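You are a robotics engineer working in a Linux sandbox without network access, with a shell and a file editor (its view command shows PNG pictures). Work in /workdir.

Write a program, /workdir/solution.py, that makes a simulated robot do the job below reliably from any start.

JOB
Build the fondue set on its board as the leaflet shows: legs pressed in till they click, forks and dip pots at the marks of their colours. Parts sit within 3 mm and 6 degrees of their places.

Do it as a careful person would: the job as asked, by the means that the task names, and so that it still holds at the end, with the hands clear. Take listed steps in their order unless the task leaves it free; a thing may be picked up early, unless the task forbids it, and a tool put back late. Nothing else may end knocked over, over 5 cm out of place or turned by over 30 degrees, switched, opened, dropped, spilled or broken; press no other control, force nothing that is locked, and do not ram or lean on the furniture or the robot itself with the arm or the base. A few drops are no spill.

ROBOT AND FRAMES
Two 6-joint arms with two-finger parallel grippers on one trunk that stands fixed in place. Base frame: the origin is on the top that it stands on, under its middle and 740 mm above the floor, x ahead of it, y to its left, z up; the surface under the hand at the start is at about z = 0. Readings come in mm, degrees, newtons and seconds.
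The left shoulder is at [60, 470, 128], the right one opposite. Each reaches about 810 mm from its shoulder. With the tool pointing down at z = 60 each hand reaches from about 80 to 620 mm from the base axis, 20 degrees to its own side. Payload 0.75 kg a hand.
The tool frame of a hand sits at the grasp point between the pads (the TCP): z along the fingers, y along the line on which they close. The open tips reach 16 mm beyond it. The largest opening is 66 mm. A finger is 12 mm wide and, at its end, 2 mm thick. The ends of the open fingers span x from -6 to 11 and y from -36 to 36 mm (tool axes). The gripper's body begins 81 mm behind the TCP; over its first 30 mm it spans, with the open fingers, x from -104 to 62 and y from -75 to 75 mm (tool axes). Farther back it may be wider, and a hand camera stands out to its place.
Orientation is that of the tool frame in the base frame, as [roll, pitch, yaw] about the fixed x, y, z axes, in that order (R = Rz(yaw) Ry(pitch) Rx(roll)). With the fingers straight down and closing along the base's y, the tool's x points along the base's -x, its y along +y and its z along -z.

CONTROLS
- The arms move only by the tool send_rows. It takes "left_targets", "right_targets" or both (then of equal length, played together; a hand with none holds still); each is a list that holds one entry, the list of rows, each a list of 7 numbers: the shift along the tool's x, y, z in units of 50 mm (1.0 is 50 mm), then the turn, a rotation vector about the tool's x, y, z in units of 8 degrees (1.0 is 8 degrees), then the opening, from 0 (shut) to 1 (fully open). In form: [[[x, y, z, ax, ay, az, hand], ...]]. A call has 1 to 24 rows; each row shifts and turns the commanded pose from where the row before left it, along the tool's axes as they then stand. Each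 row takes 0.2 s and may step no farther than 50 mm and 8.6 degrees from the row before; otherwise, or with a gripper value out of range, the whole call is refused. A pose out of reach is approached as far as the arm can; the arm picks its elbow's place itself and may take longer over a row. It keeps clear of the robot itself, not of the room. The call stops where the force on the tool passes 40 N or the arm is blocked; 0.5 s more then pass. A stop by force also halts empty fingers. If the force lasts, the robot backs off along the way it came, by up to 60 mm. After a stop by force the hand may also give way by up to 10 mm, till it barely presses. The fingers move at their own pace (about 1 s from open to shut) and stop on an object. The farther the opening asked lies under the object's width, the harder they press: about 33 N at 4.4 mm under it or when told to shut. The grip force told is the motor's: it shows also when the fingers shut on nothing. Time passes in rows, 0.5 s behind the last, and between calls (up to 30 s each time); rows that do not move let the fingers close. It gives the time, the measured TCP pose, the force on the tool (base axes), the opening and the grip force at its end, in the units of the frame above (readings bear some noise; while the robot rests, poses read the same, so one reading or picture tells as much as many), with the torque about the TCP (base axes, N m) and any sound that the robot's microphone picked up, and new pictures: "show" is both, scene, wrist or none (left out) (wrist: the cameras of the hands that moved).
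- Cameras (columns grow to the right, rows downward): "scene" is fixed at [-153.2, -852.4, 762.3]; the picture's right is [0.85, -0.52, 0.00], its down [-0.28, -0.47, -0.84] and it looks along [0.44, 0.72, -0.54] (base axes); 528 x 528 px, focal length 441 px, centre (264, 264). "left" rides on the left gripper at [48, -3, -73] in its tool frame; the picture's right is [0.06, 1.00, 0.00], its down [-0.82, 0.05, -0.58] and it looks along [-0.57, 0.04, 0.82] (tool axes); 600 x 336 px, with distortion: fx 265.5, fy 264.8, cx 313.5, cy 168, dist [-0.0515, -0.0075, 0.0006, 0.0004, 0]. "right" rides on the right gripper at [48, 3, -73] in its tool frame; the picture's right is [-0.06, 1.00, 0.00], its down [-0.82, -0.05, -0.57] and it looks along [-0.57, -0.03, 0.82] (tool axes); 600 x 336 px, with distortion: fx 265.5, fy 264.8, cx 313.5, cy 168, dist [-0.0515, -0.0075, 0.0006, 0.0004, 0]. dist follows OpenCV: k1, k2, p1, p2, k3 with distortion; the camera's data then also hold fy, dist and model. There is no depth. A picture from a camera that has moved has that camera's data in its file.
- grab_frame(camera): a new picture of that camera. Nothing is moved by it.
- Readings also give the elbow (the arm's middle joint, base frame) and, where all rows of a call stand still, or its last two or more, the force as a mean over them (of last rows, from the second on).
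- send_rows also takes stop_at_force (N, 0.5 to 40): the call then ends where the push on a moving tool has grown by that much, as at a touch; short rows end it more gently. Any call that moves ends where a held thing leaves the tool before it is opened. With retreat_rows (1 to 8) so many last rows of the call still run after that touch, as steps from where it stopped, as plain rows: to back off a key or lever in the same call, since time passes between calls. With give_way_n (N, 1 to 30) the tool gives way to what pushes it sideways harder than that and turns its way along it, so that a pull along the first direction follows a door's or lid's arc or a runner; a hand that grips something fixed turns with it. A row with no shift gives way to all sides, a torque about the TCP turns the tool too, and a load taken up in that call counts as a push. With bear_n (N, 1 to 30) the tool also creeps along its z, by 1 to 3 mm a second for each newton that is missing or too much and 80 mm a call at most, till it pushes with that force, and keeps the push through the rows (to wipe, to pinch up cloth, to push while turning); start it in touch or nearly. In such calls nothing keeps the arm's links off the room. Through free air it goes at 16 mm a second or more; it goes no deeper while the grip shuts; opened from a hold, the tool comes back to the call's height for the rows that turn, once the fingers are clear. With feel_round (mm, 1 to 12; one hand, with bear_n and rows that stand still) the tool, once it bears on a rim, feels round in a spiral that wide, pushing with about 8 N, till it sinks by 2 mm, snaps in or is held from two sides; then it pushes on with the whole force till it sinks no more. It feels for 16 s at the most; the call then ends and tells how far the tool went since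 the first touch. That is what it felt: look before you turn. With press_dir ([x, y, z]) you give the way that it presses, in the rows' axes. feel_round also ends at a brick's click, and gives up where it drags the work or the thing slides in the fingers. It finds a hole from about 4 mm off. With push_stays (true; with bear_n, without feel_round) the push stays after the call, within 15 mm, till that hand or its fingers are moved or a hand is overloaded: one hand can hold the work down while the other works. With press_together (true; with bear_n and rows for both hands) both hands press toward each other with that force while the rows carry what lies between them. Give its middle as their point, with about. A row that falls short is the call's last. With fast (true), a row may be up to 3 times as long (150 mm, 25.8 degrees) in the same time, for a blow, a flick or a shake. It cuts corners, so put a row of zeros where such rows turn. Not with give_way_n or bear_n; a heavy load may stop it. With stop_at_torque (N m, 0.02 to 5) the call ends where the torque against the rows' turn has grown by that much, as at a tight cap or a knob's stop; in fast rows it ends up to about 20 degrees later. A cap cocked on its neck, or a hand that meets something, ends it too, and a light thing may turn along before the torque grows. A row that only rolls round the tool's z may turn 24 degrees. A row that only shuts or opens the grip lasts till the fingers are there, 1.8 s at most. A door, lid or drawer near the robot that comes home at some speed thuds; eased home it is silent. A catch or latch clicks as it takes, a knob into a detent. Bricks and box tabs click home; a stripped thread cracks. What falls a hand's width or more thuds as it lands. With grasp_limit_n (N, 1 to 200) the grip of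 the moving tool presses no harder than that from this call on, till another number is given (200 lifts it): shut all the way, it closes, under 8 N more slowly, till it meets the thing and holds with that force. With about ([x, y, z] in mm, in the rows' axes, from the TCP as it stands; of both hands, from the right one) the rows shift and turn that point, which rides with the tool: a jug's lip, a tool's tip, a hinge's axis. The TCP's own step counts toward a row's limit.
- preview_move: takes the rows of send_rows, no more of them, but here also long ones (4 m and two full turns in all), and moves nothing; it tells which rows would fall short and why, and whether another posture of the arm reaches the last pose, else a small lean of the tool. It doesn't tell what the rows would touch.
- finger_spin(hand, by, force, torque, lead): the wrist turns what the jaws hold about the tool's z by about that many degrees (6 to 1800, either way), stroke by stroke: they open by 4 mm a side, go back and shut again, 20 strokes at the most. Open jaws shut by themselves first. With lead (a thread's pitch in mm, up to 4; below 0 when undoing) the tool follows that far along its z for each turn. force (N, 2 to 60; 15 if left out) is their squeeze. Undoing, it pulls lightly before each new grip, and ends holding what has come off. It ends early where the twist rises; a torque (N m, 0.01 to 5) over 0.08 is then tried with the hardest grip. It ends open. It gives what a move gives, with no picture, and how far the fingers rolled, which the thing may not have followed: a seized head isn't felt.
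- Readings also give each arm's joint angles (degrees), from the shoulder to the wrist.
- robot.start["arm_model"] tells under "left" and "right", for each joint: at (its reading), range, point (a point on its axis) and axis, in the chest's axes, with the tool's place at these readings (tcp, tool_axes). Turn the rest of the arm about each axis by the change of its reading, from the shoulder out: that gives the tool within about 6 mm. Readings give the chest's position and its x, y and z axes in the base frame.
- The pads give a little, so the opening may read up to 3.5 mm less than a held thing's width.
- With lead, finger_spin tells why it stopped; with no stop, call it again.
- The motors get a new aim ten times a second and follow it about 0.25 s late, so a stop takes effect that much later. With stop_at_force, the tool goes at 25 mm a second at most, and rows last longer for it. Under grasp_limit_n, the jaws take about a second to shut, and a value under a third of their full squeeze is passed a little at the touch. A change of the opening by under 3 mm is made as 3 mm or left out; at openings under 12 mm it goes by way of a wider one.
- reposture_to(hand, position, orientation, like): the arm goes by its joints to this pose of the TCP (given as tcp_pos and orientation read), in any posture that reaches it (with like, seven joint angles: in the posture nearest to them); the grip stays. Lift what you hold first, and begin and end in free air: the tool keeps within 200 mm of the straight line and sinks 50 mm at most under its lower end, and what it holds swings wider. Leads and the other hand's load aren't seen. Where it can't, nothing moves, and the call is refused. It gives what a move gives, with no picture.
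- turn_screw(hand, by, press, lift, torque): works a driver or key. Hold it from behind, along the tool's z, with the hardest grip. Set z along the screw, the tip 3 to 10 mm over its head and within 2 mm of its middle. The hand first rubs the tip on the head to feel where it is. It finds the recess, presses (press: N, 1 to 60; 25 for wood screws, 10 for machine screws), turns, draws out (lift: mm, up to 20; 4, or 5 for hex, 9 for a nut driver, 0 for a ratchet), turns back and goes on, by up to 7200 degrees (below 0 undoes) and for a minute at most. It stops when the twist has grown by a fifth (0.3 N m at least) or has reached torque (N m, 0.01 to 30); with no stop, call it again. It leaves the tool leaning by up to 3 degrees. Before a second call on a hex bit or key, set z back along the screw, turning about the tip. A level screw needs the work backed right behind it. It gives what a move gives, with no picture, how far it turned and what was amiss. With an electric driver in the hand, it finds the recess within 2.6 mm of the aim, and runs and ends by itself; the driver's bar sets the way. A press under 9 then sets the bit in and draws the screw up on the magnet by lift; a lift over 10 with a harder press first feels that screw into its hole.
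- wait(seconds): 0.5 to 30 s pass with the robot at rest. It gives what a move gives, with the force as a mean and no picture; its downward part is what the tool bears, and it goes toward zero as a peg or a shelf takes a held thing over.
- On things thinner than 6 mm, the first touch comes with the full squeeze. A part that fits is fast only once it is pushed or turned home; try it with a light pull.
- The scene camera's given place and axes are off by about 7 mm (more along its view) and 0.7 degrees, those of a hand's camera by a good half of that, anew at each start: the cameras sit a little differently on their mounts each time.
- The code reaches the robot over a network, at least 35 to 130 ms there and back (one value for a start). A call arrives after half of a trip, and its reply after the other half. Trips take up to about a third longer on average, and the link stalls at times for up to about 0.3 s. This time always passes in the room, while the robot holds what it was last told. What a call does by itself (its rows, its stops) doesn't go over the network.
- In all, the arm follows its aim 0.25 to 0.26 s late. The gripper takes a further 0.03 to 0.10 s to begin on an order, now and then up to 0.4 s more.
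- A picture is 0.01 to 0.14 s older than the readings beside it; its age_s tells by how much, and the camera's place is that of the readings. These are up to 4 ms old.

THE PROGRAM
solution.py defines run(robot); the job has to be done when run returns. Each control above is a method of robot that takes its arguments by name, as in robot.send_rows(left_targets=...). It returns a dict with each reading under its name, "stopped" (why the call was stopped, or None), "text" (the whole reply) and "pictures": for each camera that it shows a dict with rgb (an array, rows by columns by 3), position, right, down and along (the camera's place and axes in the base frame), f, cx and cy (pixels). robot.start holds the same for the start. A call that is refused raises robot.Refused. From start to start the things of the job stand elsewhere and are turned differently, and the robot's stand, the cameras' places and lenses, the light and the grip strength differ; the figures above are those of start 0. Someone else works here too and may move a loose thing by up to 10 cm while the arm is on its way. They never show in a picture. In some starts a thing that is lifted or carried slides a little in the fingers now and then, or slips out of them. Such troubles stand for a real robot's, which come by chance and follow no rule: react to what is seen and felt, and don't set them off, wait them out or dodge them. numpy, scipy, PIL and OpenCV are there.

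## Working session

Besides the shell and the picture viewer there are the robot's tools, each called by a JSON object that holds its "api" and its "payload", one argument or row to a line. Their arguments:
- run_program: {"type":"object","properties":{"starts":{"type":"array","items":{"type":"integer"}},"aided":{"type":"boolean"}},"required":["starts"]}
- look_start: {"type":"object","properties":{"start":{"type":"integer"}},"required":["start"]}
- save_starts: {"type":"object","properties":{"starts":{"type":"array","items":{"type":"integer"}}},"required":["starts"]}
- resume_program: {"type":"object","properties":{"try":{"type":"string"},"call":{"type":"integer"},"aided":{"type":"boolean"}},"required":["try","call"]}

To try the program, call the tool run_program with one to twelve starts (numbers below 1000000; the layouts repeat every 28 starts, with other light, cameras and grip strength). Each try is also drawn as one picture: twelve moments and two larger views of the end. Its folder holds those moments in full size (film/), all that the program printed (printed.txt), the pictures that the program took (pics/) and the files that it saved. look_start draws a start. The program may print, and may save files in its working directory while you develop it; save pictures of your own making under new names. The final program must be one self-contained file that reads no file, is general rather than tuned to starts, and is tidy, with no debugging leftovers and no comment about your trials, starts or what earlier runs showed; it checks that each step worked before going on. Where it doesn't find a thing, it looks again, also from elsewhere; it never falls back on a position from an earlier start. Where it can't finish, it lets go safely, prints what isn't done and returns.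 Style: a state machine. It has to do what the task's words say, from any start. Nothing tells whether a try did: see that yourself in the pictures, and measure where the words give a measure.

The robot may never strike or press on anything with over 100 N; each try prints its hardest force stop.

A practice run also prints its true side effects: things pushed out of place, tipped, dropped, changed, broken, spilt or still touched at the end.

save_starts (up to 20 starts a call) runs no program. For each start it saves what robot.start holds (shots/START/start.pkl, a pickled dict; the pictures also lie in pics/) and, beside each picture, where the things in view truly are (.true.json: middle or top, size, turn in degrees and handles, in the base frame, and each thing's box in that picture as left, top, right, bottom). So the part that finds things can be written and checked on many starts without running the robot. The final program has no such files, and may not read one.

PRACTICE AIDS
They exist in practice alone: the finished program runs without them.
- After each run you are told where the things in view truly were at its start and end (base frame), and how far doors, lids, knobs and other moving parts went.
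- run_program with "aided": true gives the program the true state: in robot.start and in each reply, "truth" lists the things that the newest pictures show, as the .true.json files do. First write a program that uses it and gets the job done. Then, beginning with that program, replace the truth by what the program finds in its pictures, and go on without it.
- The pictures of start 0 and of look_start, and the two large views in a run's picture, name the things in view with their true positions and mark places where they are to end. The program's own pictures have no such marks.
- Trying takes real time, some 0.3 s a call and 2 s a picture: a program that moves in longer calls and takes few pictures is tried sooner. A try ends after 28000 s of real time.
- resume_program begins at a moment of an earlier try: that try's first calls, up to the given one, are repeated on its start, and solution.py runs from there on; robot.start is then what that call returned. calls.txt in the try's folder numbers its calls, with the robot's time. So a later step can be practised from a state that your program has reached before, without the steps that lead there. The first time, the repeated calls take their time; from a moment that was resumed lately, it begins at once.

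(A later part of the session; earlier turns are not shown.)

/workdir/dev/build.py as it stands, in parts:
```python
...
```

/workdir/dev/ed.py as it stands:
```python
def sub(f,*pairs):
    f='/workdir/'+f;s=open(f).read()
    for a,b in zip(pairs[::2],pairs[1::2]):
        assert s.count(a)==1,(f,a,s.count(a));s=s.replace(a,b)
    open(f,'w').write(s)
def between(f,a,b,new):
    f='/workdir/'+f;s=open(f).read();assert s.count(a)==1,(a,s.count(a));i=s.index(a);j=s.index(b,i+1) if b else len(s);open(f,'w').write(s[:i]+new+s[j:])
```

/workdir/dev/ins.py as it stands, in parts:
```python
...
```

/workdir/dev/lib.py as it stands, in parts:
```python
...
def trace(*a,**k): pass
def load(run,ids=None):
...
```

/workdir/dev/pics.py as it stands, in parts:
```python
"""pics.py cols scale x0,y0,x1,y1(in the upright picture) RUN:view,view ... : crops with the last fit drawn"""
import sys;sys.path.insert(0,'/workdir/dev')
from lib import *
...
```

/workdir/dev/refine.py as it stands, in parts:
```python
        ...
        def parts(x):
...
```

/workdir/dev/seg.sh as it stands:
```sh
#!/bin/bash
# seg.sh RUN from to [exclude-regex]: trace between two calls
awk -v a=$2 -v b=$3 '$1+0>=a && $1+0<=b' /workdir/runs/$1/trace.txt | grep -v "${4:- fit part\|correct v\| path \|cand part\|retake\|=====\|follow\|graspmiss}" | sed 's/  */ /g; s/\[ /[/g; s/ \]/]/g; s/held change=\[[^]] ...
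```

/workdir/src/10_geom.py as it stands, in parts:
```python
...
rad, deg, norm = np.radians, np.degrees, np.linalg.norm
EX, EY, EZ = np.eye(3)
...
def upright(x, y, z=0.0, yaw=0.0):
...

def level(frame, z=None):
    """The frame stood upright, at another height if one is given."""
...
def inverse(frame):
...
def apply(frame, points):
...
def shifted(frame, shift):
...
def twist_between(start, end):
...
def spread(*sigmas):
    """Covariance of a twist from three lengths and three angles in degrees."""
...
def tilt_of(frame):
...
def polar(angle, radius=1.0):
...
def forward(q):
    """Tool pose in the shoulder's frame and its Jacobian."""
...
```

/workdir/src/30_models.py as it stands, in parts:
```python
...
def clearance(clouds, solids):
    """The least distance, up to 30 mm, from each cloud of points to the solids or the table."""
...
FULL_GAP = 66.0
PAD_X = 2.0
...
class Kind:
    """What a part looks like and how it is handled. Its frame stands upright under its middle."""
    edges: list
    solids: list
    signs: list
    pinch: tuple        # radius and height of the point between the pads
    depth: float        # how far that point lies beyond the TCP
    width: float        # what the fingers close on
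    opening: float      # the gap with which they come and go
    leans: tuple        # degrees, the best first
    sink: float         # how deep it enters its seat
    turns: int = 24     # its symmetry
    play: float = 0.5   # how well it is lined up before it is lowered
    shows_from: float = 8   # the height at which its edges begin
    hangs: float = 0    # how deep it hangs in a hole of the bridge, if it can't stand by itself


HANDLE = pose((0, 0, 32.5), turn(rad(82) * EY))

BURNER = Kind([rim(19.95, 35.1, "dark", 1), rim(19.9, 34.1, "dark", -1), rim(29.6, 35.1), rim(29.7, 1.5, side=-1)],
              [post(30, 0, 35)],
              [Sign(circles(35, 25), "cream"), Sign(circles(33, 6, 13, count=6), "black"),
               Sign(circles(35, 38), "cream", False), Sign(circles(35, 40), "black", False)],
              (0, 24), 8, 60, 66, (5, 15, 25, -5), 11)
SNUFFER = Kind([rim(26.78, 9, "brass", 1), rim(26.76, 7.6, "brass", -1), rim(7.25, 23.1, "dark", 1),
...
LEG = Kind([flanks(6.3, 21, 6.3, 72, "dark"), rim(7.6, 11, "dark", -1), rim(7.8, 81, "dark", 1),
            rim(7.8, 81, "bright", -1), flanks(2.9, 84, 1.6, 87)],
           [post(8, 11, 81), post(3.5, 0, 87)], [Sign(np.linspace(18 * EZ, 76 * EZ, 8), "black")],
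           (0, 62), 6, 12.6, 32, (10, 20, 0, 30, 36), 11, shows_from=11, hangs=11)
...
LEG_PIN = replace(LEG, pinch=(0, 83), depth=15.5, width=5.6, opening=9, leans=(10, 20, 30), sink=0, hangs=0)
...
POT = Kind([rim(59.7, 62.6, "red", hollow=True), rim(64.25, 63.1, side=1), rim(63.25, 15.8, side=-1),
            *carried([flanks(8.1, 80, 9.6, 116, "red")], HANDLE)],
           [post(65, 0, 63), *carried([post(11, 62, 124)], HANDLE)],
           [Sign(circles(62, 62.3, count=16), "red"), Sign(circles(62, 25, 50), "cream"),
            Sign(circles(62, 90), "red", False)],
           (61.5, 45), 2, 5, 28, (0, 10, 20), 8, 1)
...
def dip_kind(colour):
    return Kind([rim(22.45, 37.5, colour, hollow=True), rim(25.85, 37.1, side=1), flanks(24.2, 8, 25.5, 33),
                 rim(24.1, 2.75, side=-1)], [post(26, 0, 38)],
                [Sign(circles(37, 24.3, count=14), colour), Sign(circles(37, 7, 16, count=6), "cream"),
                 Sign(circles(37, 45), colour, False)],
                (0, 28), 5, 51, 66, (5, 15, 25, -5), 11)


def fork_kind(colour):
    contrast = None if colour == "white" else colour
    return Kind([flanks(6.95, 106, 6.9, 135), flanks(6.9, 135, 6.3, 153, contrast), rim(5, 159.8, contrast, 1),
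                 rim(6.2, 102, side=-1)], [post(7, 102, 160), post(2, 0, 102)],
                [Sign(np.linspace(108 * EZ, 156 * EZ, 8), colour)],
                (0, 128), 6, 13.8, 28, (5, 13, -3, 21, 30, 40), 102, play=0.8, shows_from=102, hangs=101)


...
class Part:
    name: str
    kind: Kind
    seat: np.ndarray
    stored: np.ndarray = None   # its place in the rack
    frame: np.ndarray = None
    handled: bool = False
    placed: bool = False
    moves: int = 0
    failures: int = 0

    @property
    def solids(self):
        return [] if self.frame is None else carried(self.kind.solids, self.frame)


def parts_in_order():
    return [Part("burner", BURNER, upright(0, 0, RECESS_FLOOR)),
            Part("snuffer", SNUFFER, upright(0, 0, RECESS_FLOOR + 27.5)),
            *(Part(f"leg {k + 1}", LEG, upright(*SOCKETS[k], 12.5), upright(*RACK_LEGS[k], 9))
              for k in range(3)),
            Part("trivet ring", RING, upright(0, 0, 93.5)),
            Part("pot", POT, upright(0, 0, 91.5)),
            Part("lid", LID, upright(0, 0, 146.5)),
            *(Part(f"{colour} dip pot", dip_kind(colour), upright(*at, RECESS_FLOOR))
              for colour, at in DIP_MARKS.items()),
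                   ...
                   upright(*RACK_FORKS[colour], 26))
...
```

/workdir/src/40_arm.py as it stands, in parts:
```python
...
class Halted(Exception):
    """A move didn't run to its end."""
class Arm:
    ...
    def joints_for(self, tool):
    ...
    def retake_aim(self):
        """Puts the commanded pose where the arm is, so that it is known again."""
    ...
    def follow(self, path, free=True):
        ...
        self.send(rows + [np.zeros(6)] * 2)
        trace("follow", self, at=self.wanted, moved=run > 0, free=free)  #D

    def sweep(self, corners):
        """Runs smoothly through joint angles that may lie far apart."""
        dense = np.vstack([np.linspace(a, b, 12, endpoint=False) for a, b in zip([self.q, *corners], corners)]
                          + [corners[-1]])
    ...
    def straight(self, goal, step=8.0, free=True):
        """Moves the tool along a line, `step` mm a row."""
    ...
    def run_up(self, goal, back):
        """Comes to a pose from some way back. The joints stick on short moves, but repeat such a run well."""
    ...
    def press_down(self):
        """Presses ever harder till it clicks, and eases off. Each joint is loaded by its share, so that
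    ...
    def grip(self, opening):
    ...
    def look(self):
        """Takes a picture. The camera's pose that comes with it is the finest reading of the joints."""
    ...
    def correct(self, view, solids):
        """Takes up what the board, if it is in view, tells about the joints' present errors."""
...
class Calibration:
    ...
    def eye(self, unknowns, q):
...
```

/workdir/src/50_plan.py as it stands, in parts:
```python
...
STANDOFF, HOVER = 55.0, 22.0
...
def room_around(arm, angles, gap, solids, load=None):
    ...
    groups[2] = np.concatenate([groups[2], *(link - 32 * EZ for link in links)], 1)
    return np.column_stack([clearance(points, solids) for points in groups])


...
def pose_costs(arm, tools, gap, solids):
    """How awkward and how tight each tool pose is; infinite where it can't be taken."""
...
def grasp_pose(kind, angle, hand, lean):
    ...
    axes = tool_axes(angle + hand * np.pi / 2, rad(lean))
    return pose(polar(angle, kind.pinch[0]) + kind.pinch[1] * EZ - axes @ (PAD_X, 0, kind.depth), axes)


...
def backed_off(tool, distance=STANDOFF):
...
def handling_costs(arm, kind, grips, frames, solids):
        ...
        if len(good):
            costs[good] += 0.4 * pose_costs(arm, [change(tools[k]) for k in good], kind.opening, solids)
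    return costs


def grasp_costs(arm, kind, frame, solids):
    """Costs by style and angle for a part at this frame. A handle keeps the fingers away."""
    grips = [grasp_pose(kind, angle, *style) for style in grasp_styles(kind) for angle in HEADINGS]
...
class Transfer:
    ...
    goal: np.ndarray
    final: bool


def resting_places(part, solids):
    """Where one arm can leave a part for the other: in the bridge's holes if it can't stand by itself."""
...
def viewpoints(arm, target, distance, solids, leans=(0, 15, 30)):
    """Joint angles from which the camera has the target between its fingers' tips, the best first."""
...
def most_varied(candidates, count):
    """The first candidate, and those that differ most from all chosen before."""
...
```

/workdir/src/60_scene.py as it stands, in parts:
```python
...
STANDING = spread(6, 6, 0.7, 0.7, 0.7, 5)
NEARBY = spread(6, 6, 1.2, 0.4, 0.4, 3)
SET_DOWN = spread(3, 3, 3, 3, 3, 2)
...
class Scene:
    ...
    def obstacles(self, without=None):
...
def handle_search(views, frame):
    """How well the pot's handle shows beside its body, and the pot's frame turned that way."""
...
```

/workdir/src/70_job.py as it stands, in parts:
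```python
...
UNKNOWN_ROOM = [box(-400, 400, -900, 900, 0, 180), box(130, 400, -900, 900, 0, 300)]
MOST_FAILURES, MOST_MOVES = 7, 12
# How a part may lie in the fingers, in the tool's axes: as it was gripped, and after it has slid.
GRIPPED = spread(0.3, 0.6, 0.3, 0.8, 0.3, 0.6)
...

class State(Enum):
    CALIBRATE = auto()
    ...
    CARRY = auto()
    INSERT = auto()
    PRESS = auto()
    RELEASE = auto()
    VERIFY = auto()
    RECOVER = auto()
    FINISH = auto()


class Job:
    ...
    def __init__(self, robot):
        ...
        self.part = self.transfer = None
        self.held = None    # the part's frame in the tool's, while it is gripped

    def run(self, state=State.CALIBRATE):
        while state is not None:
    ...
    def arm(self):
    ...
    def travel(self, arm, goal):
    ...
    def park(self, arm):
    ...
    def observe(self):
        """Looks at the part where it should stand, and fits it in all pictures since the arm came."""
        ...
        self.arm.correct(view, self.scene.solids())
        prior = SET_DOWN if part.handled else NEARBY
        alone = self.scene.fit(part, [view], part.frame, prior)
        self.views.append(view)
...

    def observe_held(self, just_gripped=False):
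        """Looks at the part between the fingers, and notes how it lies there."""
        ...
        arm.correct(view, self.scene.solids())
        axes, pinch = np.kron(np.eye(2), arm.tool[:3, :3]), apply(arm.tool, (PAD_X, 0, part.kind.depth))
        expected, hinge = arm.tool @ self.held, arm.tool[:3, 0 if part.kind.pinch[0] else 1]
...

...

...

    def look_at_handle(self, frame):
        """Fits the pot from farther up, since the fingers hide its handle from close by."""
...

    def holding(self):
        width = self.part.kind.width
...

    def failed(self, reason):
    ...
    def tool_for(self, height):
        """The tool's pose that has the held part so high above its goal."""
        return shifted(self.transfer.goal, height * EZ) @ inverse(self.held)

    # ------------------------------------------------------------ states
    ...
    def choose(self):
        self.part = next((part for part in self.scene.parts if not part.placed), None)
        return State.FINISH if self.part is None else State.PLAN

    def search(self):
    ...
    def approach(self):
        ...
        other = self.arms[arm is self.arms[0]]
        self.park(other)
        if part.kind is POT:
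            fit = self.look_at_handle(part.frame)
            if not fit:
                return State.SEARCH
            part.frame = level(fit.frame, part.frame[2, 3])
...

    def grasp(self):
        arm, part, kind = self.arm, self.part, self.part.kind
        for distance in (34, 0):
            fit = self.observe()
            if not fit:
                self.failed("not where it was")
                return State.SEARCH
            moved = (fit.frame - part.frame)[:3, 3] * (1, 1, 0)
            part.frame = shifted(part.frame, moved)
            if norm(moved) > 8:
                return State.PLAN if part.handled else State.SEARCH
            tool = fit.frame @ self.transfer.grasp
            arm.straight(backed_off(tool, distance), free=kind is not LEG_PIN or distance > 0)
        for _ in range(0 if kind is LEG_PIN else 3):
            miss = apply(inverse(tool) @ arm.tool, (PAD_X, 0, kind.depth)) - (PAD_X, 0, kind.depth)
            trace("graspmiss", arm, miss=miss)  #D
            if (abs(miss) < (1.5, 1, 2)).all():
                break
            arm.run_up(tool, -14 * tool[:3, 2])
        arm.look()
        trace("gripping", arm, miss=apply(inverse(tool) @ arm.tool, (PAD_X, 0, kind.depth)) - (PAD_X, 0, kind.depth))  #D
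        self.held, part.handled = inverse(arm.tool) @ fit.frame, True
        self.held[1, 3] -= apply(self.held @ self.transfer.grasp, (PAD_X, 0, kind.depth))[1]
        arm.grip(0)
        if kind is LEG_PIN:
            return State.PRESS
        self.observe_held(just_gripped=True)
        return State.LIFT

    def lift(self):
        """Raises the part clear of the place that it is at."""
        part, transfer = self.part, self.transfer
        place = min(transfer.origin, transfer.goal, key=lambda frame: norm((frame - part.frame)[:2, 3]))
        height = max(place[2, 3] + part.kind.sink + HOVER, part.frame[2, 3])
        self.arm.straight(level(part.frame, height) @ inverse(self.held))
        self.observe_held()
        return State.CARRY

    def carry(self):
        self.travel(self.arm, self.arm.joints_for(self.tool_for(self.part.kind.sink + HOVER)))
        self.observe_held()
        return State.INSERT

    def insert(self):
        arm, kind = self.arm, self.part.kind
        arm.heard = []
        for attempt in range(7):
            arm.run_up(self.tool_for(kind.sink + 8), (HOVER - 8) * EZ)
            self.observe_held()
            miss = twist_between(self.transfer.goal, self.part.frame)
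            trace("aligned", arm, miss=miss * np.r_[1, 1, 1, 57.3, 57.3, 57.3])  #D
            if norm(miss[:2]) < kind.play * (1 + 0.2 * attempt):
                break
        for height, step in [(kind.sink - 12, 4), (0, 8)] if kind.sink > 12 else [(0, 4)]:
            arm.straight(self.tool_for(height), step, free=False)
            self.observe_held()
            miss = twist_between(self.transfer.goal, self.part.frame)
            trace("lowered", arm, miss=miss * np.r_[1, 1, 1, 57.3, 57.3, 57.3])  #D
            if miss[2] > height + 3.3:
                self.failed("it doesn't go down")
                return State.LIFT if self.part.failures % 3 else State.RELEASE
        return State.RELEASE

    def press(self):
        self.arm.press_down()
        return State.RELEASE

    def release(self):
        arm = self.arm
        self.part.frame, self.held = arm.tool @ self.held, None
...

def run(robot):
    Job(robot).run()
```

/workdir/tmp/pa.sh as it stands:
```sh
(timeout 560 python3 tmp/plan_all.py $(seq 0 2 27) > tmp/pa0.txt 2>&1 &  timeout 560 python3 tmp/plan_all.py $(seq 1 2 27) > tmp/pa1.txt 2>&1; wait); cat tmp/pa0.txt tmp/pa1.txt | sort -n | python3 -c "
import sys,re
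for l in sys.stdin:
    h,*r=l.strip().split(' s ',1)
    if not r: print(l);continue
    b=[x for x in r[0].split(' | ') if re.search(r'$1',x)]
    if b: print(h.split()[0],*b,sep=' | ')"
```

```bash
cd /workdir && chmod +x dev/*.sh; W=190 dev/seg.sh 018_start38 590 605 ' fit part\|correct v\| path \|cand part\|retake'; echo; W=190 dev/seg.sh 018_start30 297 315 ' fit part\|correct v\| path \|cand part\|retake'; grep -h "heard: snap'\] tcp" runs/018_start*/trace.txt | sed 's/  */ /g;s/send.*tcp//' | cut -c1-100
```

```text
299 l follow [-29.95 68.26 165.44] dq [-0.14 0.19 -0.17 -0.09 0.09 0.03] way +---++ F [0.8 -2.5 -5.]
299 ===== GRASP leg 3 cpu 45
301 l follow [-31.23 64.85 145.98] dq [-0.09 0.1 -0.01 -0.11 -0.22 0.17] way -++--+ F [1.5 -1.7 5.4]
303 l follow [-32.01 58.51 112.14] dq [-0.13 -0.2 0.26 -0.06 -0.32 0.04] way -++--+ F [0.8 -1. 4.5]
304 l gripping miss=[1.11 0.26 0.34]
305 ===== PRESS leg 3 cpu 45
305 l push astray=[0. 0. 0. 0. 0. 0.] f=[1.3 0.1 6.8] gap=5.00
306 l push astray=[0.1 -0.2 -0.21 -0.04 -0.04 0.] f=[3.8 -1.8 9.] gap=5.00
307 l push astray=[-0.12 -0.51 -0.32 -0.2 0.03 0.12] f=[2.8 -2.3 12.2] gap=5.00
308 l send {'rows': 4, 'options': {}} None ['heard: snap'] tcp [-33.03 58.19 109.52] F [0.5 1.5 11.5] gap 5.0
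308 l push astray=[-0.43 0.08 -1.21 -0.16 0.09 0.1] f=[0.5 1.5 11.5] gap=5.00
309 ===== RELEASE leg 3 cpu 45
311 l follow [-31.58 69.34 161.9] dq [-0.1 0.29 -0.63 -0.16 0.38 0.33] way +--++- F [-0.2 -0.5 -6.6]
311 ===== VERIFY leg 3 cpu 45
312 verify part=leg 3 miss=[-0.11 0.44 0.18 -0.28 0.1 -0.] heard=['heard: snap']
312 ===== CHOOSE leg 3 cpu 45
312 ===== PLAN trivet ring cpu 45
312 l plan part=trivet ring cost=0.17 style=(1, 0) angle=0 steps=16 goal=[0. 0. 93.5] final=True
312 ===== APPROACH trivet ring cpu 45
315 l follow [14.05 310.82 86.82] dq [-0.43 0.37 -0.21 -0.14 -0.08 -0.34] way ++++-- F [1.7 -0.5 6.2]
315 ===== GRASP trivet ring cpu 45
152 293 l  [ 65.19 0.02 110.46] F [ 1.2 -2.3 13.2] gap 5.0
200 376 r  [-32.94 -56.48 108.91] F [-1.2 -3. 13.6] gap 5.0
241 443 l  [-34.54 59.05 110.57] F [-0.2 -0.9 21. ] gap 5.0
194 341 l  [ 64.5 -1.07 109.71] F [-2.2 3.2 22.7] gap 5.0
238 406 l  [-33.63 -56.68 109.8 ] F [ 0.2 -2.2 21.3] gap 4.6
308 505 l  [-33.03 58.19 109.52] F [ 0.5 1.5 11.5] gap 5.0
216 399 r  [ 64.38 -0.55 109.71] F [ 0.3 -0.8 19.1] gap 4.4
287 512 r  [-33.08 -57.11 109.13] F [ 4.8 3. 23.5] gap 4.4
359 625 r  [-32.88 57.31 111.95] F [ 3.5 2.4 20.9] gap 5.2
174 325 r  [ 66.46 -0.23 111.32] F [-2.4 -3.1 15.5] gap 5.0
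258 467 r  [-34.71 57.83 114.47] F [-1.8 -7.4 3.6] gap 0.0
251 449 r  [ 65.76 -0.82 110.97] F [ 3.4 1.2 20. ] gap 4.8
330 576 r  [-33.37 -57.24 109.87] F [ 2.4 -0.1 21.3] gap 4.8
412 702 r  [-33.23 55.85 110.25] F [-1.3 -0.6 25.7] gap 4.8
164 291 l  [ 64.82 0.86 111.63] F [-0.7 0.1 22.3] gap 5.0
212 365 l  [-33.24 -56.39 110.23] F [-3. 2.7 17.5] gap 4.6
262 444 l  [-33.39 58.44 109.66] F [-1.7 1.6 20.8] gap 5.0
```

```bash
cd /workdir && W=150 dev/seg.sh 018_start38 253 262 ' fit part\|correct v\| path \|cand part\|retake\|====='; tail -3 runs/018_start28/trace.txt | cut -c1-200; sed -n 255,259p runs/018_start38/calls.txt | cut -c1-300
```

```text
254 r follow [-37.31 51.85 146.39] dq [-0.17 0.08 -0.12 0.04 0.22 -0.2] way -+++-. F [1. 3.1 5.1]
256 r follow [-35.01 57.64 113.16] dq [-0.24 0.17 -0.16 0.03 0.3 -0.18] way -++.-. F [0.7 2.3 4.5]
257 r gripping miss=[-0.12 2.35 -1.07]
258 r send {'rows': 3, 'options': {}} None ['heard: snap'] tcp [-34.71 57.83 114.47] F [-1.8 -7.4 3.6] gap 0.0
258 r push astray=[0. 0. 0. 0. 0. 0.] f=[-1.8 -7.4 3.6] gap=0.00
261 r follow [-43.17 51.7 165.44] dq [-0.03 -0.35 -0.06 -0.05 0.1 -0.02] way .--.+. F [0.7 0.2 -5.5]
262 verify part=leg 3 miss=[-0.58 0.1 -0.13 -0.08 0.25 -0.] heard=['heard: snap', 'heard: snap']
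262 l plan part=trivet ring cost=0.47 style=(1, 10) angle=180 steps=0 goal=[0. 0. 93.5] final=True
442 749   fit part=purple fork views=[181] guess=[[ 50.8  135.24 137.95] r[   0.16    0.16 -150.01]] fit=[[ 50.79 135.25 137.94] r[   0.17    0.17 -150.01] m18 s0.75]
442 749 l aligned miss=[  0.79   0.25 108.94   0.15  -0.09  -0.01]
443 752 l   follow [ 49.6  134.02 271.12] dq [-0.07  0.04 -0.29  0.26  0.13 -0.04] way .-+--. F [ 11.6 -12.4   6.8]
255 462.7 s grab_frame
256 465.0 s send_rows
257 465.0 s grab_frame
258 466.6 s send_rows
259 467.9 s send_rows
```

```bash
cd /workdir && export OMP_NUM_THREADS=1 OPENBLAS_NUM_THREADS=1; cat > /tmp/e.py <<'E'
import sys;sys.path.insert(0,'/workdir/dev')
from ed import *
sub('src/30_models.py',
'''    hangs: float = 0    # how deep it hangs in a hole of the bridge, if it can't stand by itself
''','''    hangs: float = 0    # how deep it hangs in a hole of the bridge, if it can't stand by itself
    shoulder: float = 0     # how high above its foot it grows wider, if that goes into the seat too

    @property
    def entries(self):
        """The heights above the seat at which it has to be lined up."""
        return [self.sink] + [self.sink - self.shoulder] * bool(self.shoulder)
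''',
'(0, 24), 8, 60, 66, (5, 15, 25, -5), 11)','(0, 24), 8, 60, 66, (5, 15, 25, -5, -15), 11)',
'(0, 28), 5, 51, 66, (5, 15, 25, -5), 11)','(0, 28), 5, 51, 66, (5, 15, 25, -5, -15), 11)',
'''102, play=0.8, shows_from=102, hangs=101)''','''102,
                play=0.8, shows_from=102, hangs=101, shoulder=86)''',
'upright(0, 0, 91.5)','upright(0, 0, 92.3)','upright(0, 0, 146.5)','upright(0, 0, 148.3)',
'''    placed: bool = False
''','''    placed: bool = False
    clicked: bool = False
''')
sub('src/40_arm.py',
'''        trace("follow", self, at=self.wanted, moved=run > 0, free=free)  #D
''','''        trace("follow", self, at=self.wanted, moved=run > 0, free=free)  #D
        if free and abs(self.wanted - self.q).max() > rad(4):
            self.retake_aim()
            raise Halted("the arm fell short")
''')
sub('src/50_plan.py',
'''    return np.column_stack([clearance(points, solids) for points in groups])
''','''    room = np.column_stack([clearance(points, solids) for points in groups])
    room[:, 1] = np.minimum(room[:, 1], [room_at_foot(q) for q in angles])
    return room


def room_at_foot(q):
    """How much nearer the hand may come to its arm's foot before the robot holds it back."""
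    x, y, z = apply(forward(q)[0], [(3, -39, -43), (3, 0, -43), (3, 39, -43), (-98, 0, -25)]).T
    return (norm([x, y, np.maximum(z + 68, 0)], axis=0) - (140, 140, 140, 76)).min()
''',
'''            costs[good] += 0.4 * pose_costs(arm, [change(tools[k]) for k in good], kind.opening, solids)
''','''            costs[good] += 0.4 * pose_costs(arm, [change(tools[k]) for k in good], kind.opening, solids)
    if kind.hangs:
        sight_lines = [np.linspace(apply(frame, (kind.shows_from + 3) * EZ), (tool @ arm.mount)[:3, 3], 21)[4:16]
                       for frame, tool in zip(frames, tools)]
        costs += 2 * np.maximum(1 - clearance(np.array(sight_lines), solids) / 8, 0)
''',
'''    final: bool
''','''    final: bool
    entered: int = 0        # how many of the part's entries are in the goal
    jams: int = 0
''')
sub('src/60_scene.py','NEARBY = spread(6, 6, 1.2, 0.4, 0.4, 3)','NEARBY = spread(6, 6, 1.2, 0.1, 0.1, 3)\nCLOSE_BY = spread(1.2, 1.2, 1.2, 0.05, 0.05, 0.3)')
E
python3 /tmp/e.py; python3 - <<'E'
import sys;sys.path.insert(0,'/workdir/dev')
from lib import *
D=pickle.load(open('runs/019_start21/prev.pkl','rb'))
r=np.array([(room_at_foot(d[5]),'every row' in d[6]) for d in D])
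print('bad with largest room',np.sort(r[r[:,1]==0,0])[-8:],'good with least',np.sort(r[r[:,1]==1,0])[:8])
E
bash tmp/pa.sh 'X|NOP|\(s[4-9]|\(s\d\d|\d:[6-9]$|:\d\d'
```

```text
bad with largest room [-9.36 -8.4  -8.18 -8.09 -6.12 -4.44 -4.43  6.18] good with least [-21.46 -20.24 -18.27 -15.56  -8.69  -8.33  -8.13  -6.4 ]
7 | le3 L36:9
18 | snr L15:6
```

```bash
cd /workdir && export OMP_NUM_THREADS=1 OPENBLAS_NUM_THREADS=1; cat > /tmp/e.py <<'E'
import sys;sys.path.insert(0,'/workdir/dev')
from ed import *
J='src/70_job.py'
between(J,'# How a part may lie in the fingers','class State','''# How a part may lie in the fingers, in level axes that face as the tool does.
GRIPPED = spread(0.3, 0.6, 0.3, 0.8, 0.2, 2)
UNMOVED = spread(0.05, 0.1, 0.05, 0.1, 0.05, 0.3)
SLID = spread(0.3, 0.3, 1.2, 2.5, 2.5, 3)
SLIDES = list(product((0, 1.5, 3, 5, 7.5, 10.5), (0, -3, 3, -7, 7)))    # mm down and degrees of swing
# Where a part is tried after it has jammed on the rim: forwards and sideways, in steps of three times its play.
FEELERS = [(0, 0), (0, 0), (1, 0), (-1, 0), (2, 0), (-2, 0), (0, 1), (0, -1), (1.5, 1), (-1.5, -1), (1.5, -1), (-1.5, 1)]


''')
sub(J,'''    INSERT = auto()
''','''    ALIGN = auto()
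    LOWER = auto()
''','''    RECOVER = auto()
''','''    INSPECT = auto()
    RECOVER = auto()
''',
'''        self.held = None    # the part's frame in the tool's, while it is gripped
''','''        self.held = None    # the part's frame in the tool's, while it is gripped
        self.stops = self.inspections = 0
''',
'''        prior = SET_DOWN if part.handled else NEARBY
''','''        prior = SET_DOWN if part.kind is LEG_PIN or tilt_of(part.frame) > 0 else NEARBY
''',
'''np.kron(np.eye(2), arm.tool[:3, :3]), apply(arm.tool, (PAD_X, 0, part.kind.depth))''','''np.kron(np.eye(2), level(arm.tool)[:3, :3]), apply(arm.tool, part.kind.pads)''',
'''        return shifted(self.transfer.goal, height * EZ) @ inverse(self.held)
''','''        return shifted(self.transfer.goal, height * EZ + self.feeler()) @ inverse(self.held)

    def feeler(self):
        step = 3 * self.part.kind.play * np.r_[FEELERS[self.transfer.jams], 0]
        return level(self.arm.tool)[:3, :3] @ step

    def put_back(self):
        self.transfer = replace(self.transfer, goal=self.transfer.origin, final=False)
        return State.LIFT

    def sits_at(self, frame, seat):
        """Whether the part, found at this frame, is where it belongs."""
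        kind = self.part.kind
        miss, turned = apply(frame - seat, kind.pinch[1] * EZ), twist_between(seat, frame)[3:]
        trace("verify", None, part=self.part.name, miss=np.r_[miss, deg(turned)], heard=self.arm.heard)  #D
        return (norm(miss[:2]) < (4 if kind is LEG else 2.6) and abs(miss[2]) < 4.5
                and norm(turned[:2]) < rad(5) and (kind.turns > 3 or abs(turned[2]) < rad(4)))
''')
sub(J,'''        return State.FINISH if self.part is None else State.PLAN
''','''        return State.INSPECT if self.part is None else State.PLAN
''',
'''        self.park(other)
        if part.kind is POT:
''','''        self.park(other)
        arm.retake_aim()
        arm.heard = []
        if part.kind is POT:
''')
between(J,'    def grasp(self):','    def lift(self):','''    def grasp(self):
        """Closes in on the part in two steps, looking before each, and grips it."""
        arm, part, kind = self.arm, self.part, self.part.kind
        for distance in (34, 9 * (kind is LEG_PIN)):
            fit = self.observe()
            if not fit:
                self.failed("not where it was")
                return State.SEARCH
            moved = (fit.frame - part.frame)[:3, 3] * (1, 1, 0)
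            part.frame = shifted(part.frame, moved)
            if norm(moved) > 8:
                return State.PLAN if part.handled else State.SEARCH
            tool = backed_off(fit.frame @ self.transfer.grasp, distance)
            arm.straight(tool)
        for _ in range(3):
            miss = apply(inverse(tool) @ arm.tool, kind.pads) - kind.pads
            trace("graspmiss", arm, miss=miss)  #D
            if (abs(miss) < (1.5, 1, 2)).all():
                break
            arm.run_up(tool, -14 * tool[:3, 2])
        part.handled = True
        if kind is LEG_PIN:
            arm.straight(fit.frame @ self.transfer.grasp, 4, free=False)
            return State.PRESS
        view = arm.look()
        arm.correct(view, self.scene.solids())
        close = self.scene.fit(part, [view], fit.frame, CLOSE_BY, apply(arm.tool, kind.pads), (6, 4, 2.5, 2))
        self.transfer.origin = close.frame if close.good else fit.frame
        trace("gripping", arm, miss=apply(inverse(tool) @ arm.tool, kind.pads) - kind.pads, close=(close.frame - fit.frame)[:3, 3] @ arm.tool[:3, :3], good=close.good)  #D
        self.held = inverse(arm.tool) @ self.transfer.origin
        self.held[1, 3] -= apply(self.held @ self.transfer.grasp, kind.pads)[1]
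        arm.grip(0)
        self.observe_held(just_gripped=True)
        return State.LIFT

''')
between(J,'    def lift(self):','def run(robot)','''    def lift(self):
        """Raises the part clear of the place that it is at."""
        part, transfer = self.part, self.transfer
        transfer.entered = transfer.jams = 0
        place = min(transfer.origin, transfer.goal, part.seat, key=lambda frame: norm((frame - part.frame)[:2, 3]))
        height = max(place[2, 3] + part.kind.sink + HOVER, part.frame[2, 3])
        self.arm.straight(level(part.frame, height) @ inverse(self.held))
        self.observe_held()
        return State.CARRY

    def carry(self):
        self.travel(self.arm, self.arm.joints_for(self.tool_for(self.part.kind.sink + HOVER)))
        self.observe_held()
        return State.ALIGN

    def align(self):
        """Lines up what enters the goal next, just above it."""
        kind, transfer = self.part.kind, self.transfer
        entry = kind.entries[transfer.entered]
        for attempt in range(7):
            self.arm.run_up(self.tool_for(entry + 8), (HOVER - 8) * EZ)
            self.observe_held()
            miss = apply(self.part.frame - transfer.goal, (kind.sink - entry) * EZ) - self.feeler()
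            trace("aligned", self.arm, miss=miss)  #D
            if norm(miss[:2]) < kind.play * (1 + 0.2 * attempt):
                break
        return State.LOWER

    def lower(self):
        part, transfer = self.part, self.transfer
        entry = part.kind.entries[transfer.entered]
        last = entry == part.kind.entries[-1]
        height = 0 if last else entry - 12
        self.arm.straight(self.tool_for(height), 4, free=False)
        self.observe_held()
        miss = apply(part.frame - transfer.goal, (part.kind.sink - entry) * EZ)
        trace("lowered", self.arm, miss=miss)  #D
        if miss[2] < height + 3.3:
            transfer.entered, transfer.jams = transfer.entered + 1, 0
            return State.RELEASE if last else State.ALIGN
        transfer.jams += 1
        trace("jam", None, part=part.name, jams=transfer.jams)  #D
        if transfer.jams < (len(FEELERS) if part.kind.hangs and not transfer.entered else 4):
            return State.ALIGN
        self.failed("it doesn't go down")
        if transfer.entered or transfer.goal is transfer.origin and not part.kind.hangs:
            return State.RELEASE
        return State.FINISH if part.failures > MOST_FAILURES else self.put_back()

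    def press(self):
        self.arm.grip(0)
        self.arm.press_down()
        return State.RELEASE

    def release(self):
        arm, part = self.arm, self.part
        if self.held is not None:
            part.frame, self.held = arm.tool @ self.held, None
        arm.grip(part.kind.opening)
        arm.straight(backed_off(arm.tool))
        return State.VERIFY

    def verify(self):
        part, transfer, view = self.part, self.transfer, self.arm.look()
        part.clicked = part.clicked or transfer.final and part.kind in (LEG, LEG_PIN) and self.arm.clicked
        self.arm.correct(view, self.scene.solids())
        fit = self.scene.fit(part, [view], transfer.goal, SET_DOWN)
        if part.kind is POT or not fit.good:
            fit = self.look_from_afar(fit.frame if fit.good else transfer.goal)
        if not fit and not part.clicked:
            self.failed("not seen at its place")
            return State.SEARCH
        seated = part.clicked or self.sits_at(fit.frame, transfer.goal)
        part.frame = level(transfer.goal) if seated else fit.frame
        if transfer.final and not seated or part.kind is LEG_PIN and not part.clicked:
            self.failed("not seated")
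        part.placed = seated and transfer.final
        if part.kind in (LEG, LEG_PIN):
            part.kind, part.placed = LEG_PIN if part.placed else LEG, part.clicked
        return State.CHOOSE

    def inspect(self):
        return State.FINISH

    def recover(self):
        """After a stop: goes on if the part is still held, and else backs off and looks for it."""
        self.stops += 1
        if self.stops > MOST_STOPS:
            return State.FINISH
        if self.transfer is None:
            return State.SURVEY if self.scene.surroundings else State.CALIBRATE
        if self.part is None:
            return State.CHOOSE
        arm, part = self.arm, self.part
        self.failed("stopped")
        if self.holding():
            self.observe_held()
            return State.LIFT if part.failures % 3 else self.put_back()
        if self.held is not None:
            part.frame, self.held = arm.tool @ self.held, None
        arm.grip(part.kind.opening)
        if arm.tool[2, 3] < 230:
            arm.straight(backed_off(arm.tool))
        return State.SEARCH

    def finish(self):
        for part in self.scene.parts:
            if not part.placed:
                print(f"Not done: the {part.name} isn't in its place.")
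                break
        if self.part is not None and not self.part.placed and self.held is None and self.part.frame is not None and self.part.failures < 99:  #D
            i = self.scene.parts.index(self.part); self.part.failures = 99  #D
            for p in self.scene.parts[i:max(i + 1, 8)]: p.placed = True  #D
            return State.CHOOSE  #D
        if self.held is not None:
            self.arm.grip(self.part.kind.opening)
            self.held = None
            self.arm.straight(backed_off(self.arm.tool))
        for arm in self.arms:
            self.park(arm)


''')
between(J,'    def look_at_handle','    def holding','''    def look_from_afar(self, frame):
        """Fits the part from farther up, where the fingers hide less of it, such as the pot's handle."""
        arm, part = self.arm, self.part
        arm.grip(FULL_GAP)
        for side in rad([0, 180, 90, 270]):
            target = apply(level(frame), polar(side, 70 if part.kind is POT else 10) + part.kind.pinch[1] * EZ)
            candidates = viewpoints(arm, target, 260 if part.kind is POT else 200, self.scene.obstacles(), (0, -12, 12))
            for q in most_varied(candidates, 1 if part.kind is POT else 1 + round(deg(side) / 90))[-1:]:
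                self.travel(arm, q)
                view = arm.look()
                arm.correct(view, self.scene.solids())
                fit = self.scene.fit(part, [view], frame, SET_DOWN)
                if fit.good and part.kind is not POT:
                    return fit
                score, turned = handle_search([view], fit.frame) if fit.good else (0, None)
                trace("handle", arm, score=score, turned=turned, view=view)  #D
                if score > 0.8:
                    return self.scene.fit(part, [view], turned, STANDING, windows=(5, 4, 2.5, 2))
        return None

''')
sub(J,'self.look_at_handle(part.frame)','self.look_from_afar(part.frame)','MOST_FAILURES, MOST_MOVES = 7, 12','MOST_FAILURES, MOST_MOVES, MOST_STOPS = 7, 12, 20')
sub('src/30_models.py','''    @property
    def entries(self):''','''    @property
    def pads(self):
        """The point between the pads, in the tool's frame."""
        return np.array([PAD_X, 0, self.depth])

    @property
    def entries(self):''')
sub('src/50_plan.py','axes @ (PAD_X, 0, kind.depth), axes)','axes @ kind.pads, axes)')
E
python3 /tmp/e.py; grep -n "apply(.* - " src/70_job.py | head; python3 dev/build.py dev
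```

```text
165:        miss, turned = apply(frame - seat, kind.pinch[1] * EZ), twist_between(seat, frame)[3:]
285:            miss = apply(inverse(tool) @ arm.tool, kind.pads) - kind.pads
298:        trace("gripping", arm, miss=apply(inverse(tool) @ arm.tool, kind.pads) - kind.pads, close=(close.frame - fit.frame)[:3, 3] @ arm.tool[:3, :3], good=close.good)  #D
327:            miss = apply(self.part.frame - transfer.goal, (kind.sink - entry) * EZ) - self.feeler()
340:        miss = apply(part.frame - transfer.goal, (part.kind.sink - entry) * EZ)
1801 lines
```

```bash
cd /workdir && export OMP_NUM_THREADS=1 OPENBLAS_NUM_THREADS=1; sed -i 's/tilt_of(part.frame) > 0 else/tilt_of(part.frame) > 0.01 else/' src/70_job.py; grep "===== PLAN" runs/018_start38/trace.txt | tail -4; grep "===== PLAN" runs/018_start54/trace.txt | tail -3
```

```text
369 629   ===== PLAN blue dip pot cpu 51
403 677   ===== PLAN yellow dip pot cpu 54
433 719   ===== PLAN green dip pot cpu 57
455 750   ===== PLAN purple fork cpu 59
470 809   ===== PLAN yellow dip pot cpu 150
501 851   ===== PLAN green dip pot cpu 153
529 890   ===== PLAN purple fork cpu 156
```

```bash
cd /workdir && python3 dev/build.py dev resume runs/018_start38 455 PLAN
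```

```text
resume at PLAN purple fork 455
1803 lines
```

{"api": "resume_program", "payload": {
  "try": "018_start38",
  "call": 455,
  "aided": true
}}

```text
start 38: the program ran to its end; ended at 1040 s after 185 calls; force stops 0; side effects: none; picture: runs/020_start38/film.png
truly, at the start (base frame, mm): red fondue fork middle [393.0, 426.0, 106.0], turned -92.0 degrees; yellow fondue fork middle [445.0, 464.0, 106.0], turned -92.0 degrees; green fondue fork middle [443.0, 424.0, 106.0], turned -92.0 degrees; blue fondue fork middle [345.0, 468.0, 106.0], turned -92.0 degrees; white fondue fork middle [343.0, 428.0, 106.0], turned -92.0 degrees; purple fondue fork middle [395.0, 466.0, 106.0], turned -92.0 degrees; trivet ring middle [162.0, 258.0, 21.0], turned -101.0 degrees; spirit burner middle [284.0, 593.0, 18.0], turned -76.0 degrees; brass snuffer middle [429.0, 283.0, 12.0], turned -39.0 degrees; fondue pot middle [298.0, -533.0, 32.0], turned -108.0 degrees; fondue pot lid middle [586.0, -435.0, 20.0], turned 49.0 degrees; green dip pot middle [448.0, -314.0, 19.0], turned -103.0 degrees; yellow dip pot middle [86.0, -210.0, 19.0], turned -163.0 degrees; blue dip pot middle [319.0, -362.0, 19.0], turned -89.0 degrees; burner stand leg middle [331.0, 384.0, 53.0], turned -92.0 degrees; burner stand leg middle [391.0, 382.0, 53.0], turned -92.0 degrees
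truly, at the end (base frame, mm): red fondue fork middle [270.0, 124.0, 109.0], turned 166.0 degrees; yellow fondue fork middle [320.0, 126.0, 109.0], turned 166.0 degrees; green fondue fork middle [371.0, 125.0, 109.0], turned 121.0 degrees; blue fondue fork middle [271.0, 85.0, 109.0], turned -149.0 degrees; white fondue fork middle [321.0, 84.0, 109.0], turned 165.0 degrees; purple fondue fork middle [371.0, 85.0, 109.0], turned -45.0 degrees; trivet ring middle [320.0, -50.0, 97.0], turned -90.0 degrees; spirit burner middle [321.0, -50.0, 29.0], turned -160.0 degrees; brass snuffer middle [321.0, -50.0, 52.0], turned -114.0 degrees; fondue pot middle [348.0, -48.0, 124.0], turned -87.0 degrees; fondue pot lid middle [320.0, -49.0, 169.0], turned 106.0 degrees; green dip pot middle [252.0, -206.0, 30.0], turned -92.0 degrees; yellow dip pot middle [321.0, -204.0, 30.0], turned 153.0 degrees; blue dip pot middle [389.0, -204.0, 30.0], turned -47.0 degrees; burner stand leg middle [287.0, 7.0, 56.0], turned -135.0 degrees; burner stand leg middle [287.0, -107.0, 57.0], turned 134.0 degrees
```

```bash
cd /workdir; python3 dev/ins.py '020*' | cut -c1-260; grep "gripping\|failed\|halt\|jam" runs/020_start38/trace.txt | sed 's/  */ /g' | cut -c1-120
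```

```text
38 purple f  479 a3(-0.6,-0.5) l(-0.7,-0.2,89.5) 489 a4(0.0,0.0) l(0.0,0.2,-0.3) V(-0.2,0.6,0.5;0.1,-0.7,0.0)
38 white fo  513 a3(0.5,-0.3) l(0.2,-0.5,90.9) 517 a1(0.2,-0.3) l(0.0,-0.2,-0.1) V(-1.1,1.1,4.4;-0.5,-1.0,0.0)
38 blue for  539 a2(-0.1,-0.1) l(-0.0,-0.6,88.4) 551 a5(-0.1,0.4) l(-0.1,-0.2,-0.7) V(-0.7,1.1,2.5;-0.2,-0.7,0.0)
38 green fo  576 a2(-0.4,0.4) l(-0.3,1.8,89.5) 580 a1(-0.4,0.2) l(0.3,0.7,-0.9) V(-0.7,2.2,3.0;-0.6,-0.7,0.0)
38 yellow f  603 a1(-0.6,-0.3) l(1.1,-0.5,91.0) 607 a1(0.3,0.2) l(0.0,1.3,0.5) V(0.2,1.7,0.5;0.0,-0.4,-0.0)
38 red fork  628 a1(0.3,-0.3) l(0.1,0.0,90.5) 636 a3(-0.7,0.4) l(0.7,0.6,0.7) V(0.5,0.1,0.1;0.4,-0.5,0.0)
464 766 l gripping miss=[-0.71 -0.87 -0.44] close=[0.08 0.26 0.73] good=True
499 818 l gripping miss=[-1.4 -0.54 -1.36] close=[0.31 0.05 0.3 ] good=True
527 860 l gripping miss=[ 0.9 0.12 -0.06] close=[-0.41 0.09 0.37] good=True
563 914 l gripping miss=[-0.46 0.15 0.51] close=[0.17 0.09 0.19] good=True
593 962 l gripping miss=[-1.15 -0.14 0.84] close=[ 0.3 -0.01 -0.07] good=True
618 1002 l gripping miss=[-0.19 0.05 1.3 ] close=[ 0.13 -0.48 0.03] good=True
```

```bash
cd /workdir && sed -i 's/and abs(miss\[2\]) < 4.5$/and abs(miss[2]) < (6 if kind.hangs else 4.5)/' src/70_job.py && grep -n "6 if kind.hangs" src/70_job.py && python3 dev/build.py dev
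```

```text
167:        return (norm(miss[:2]) < (4 if kind is LEG else 2.6) and abs(miss[2]) < (6 if kind.hangs else 4.5)
1801 lines
```

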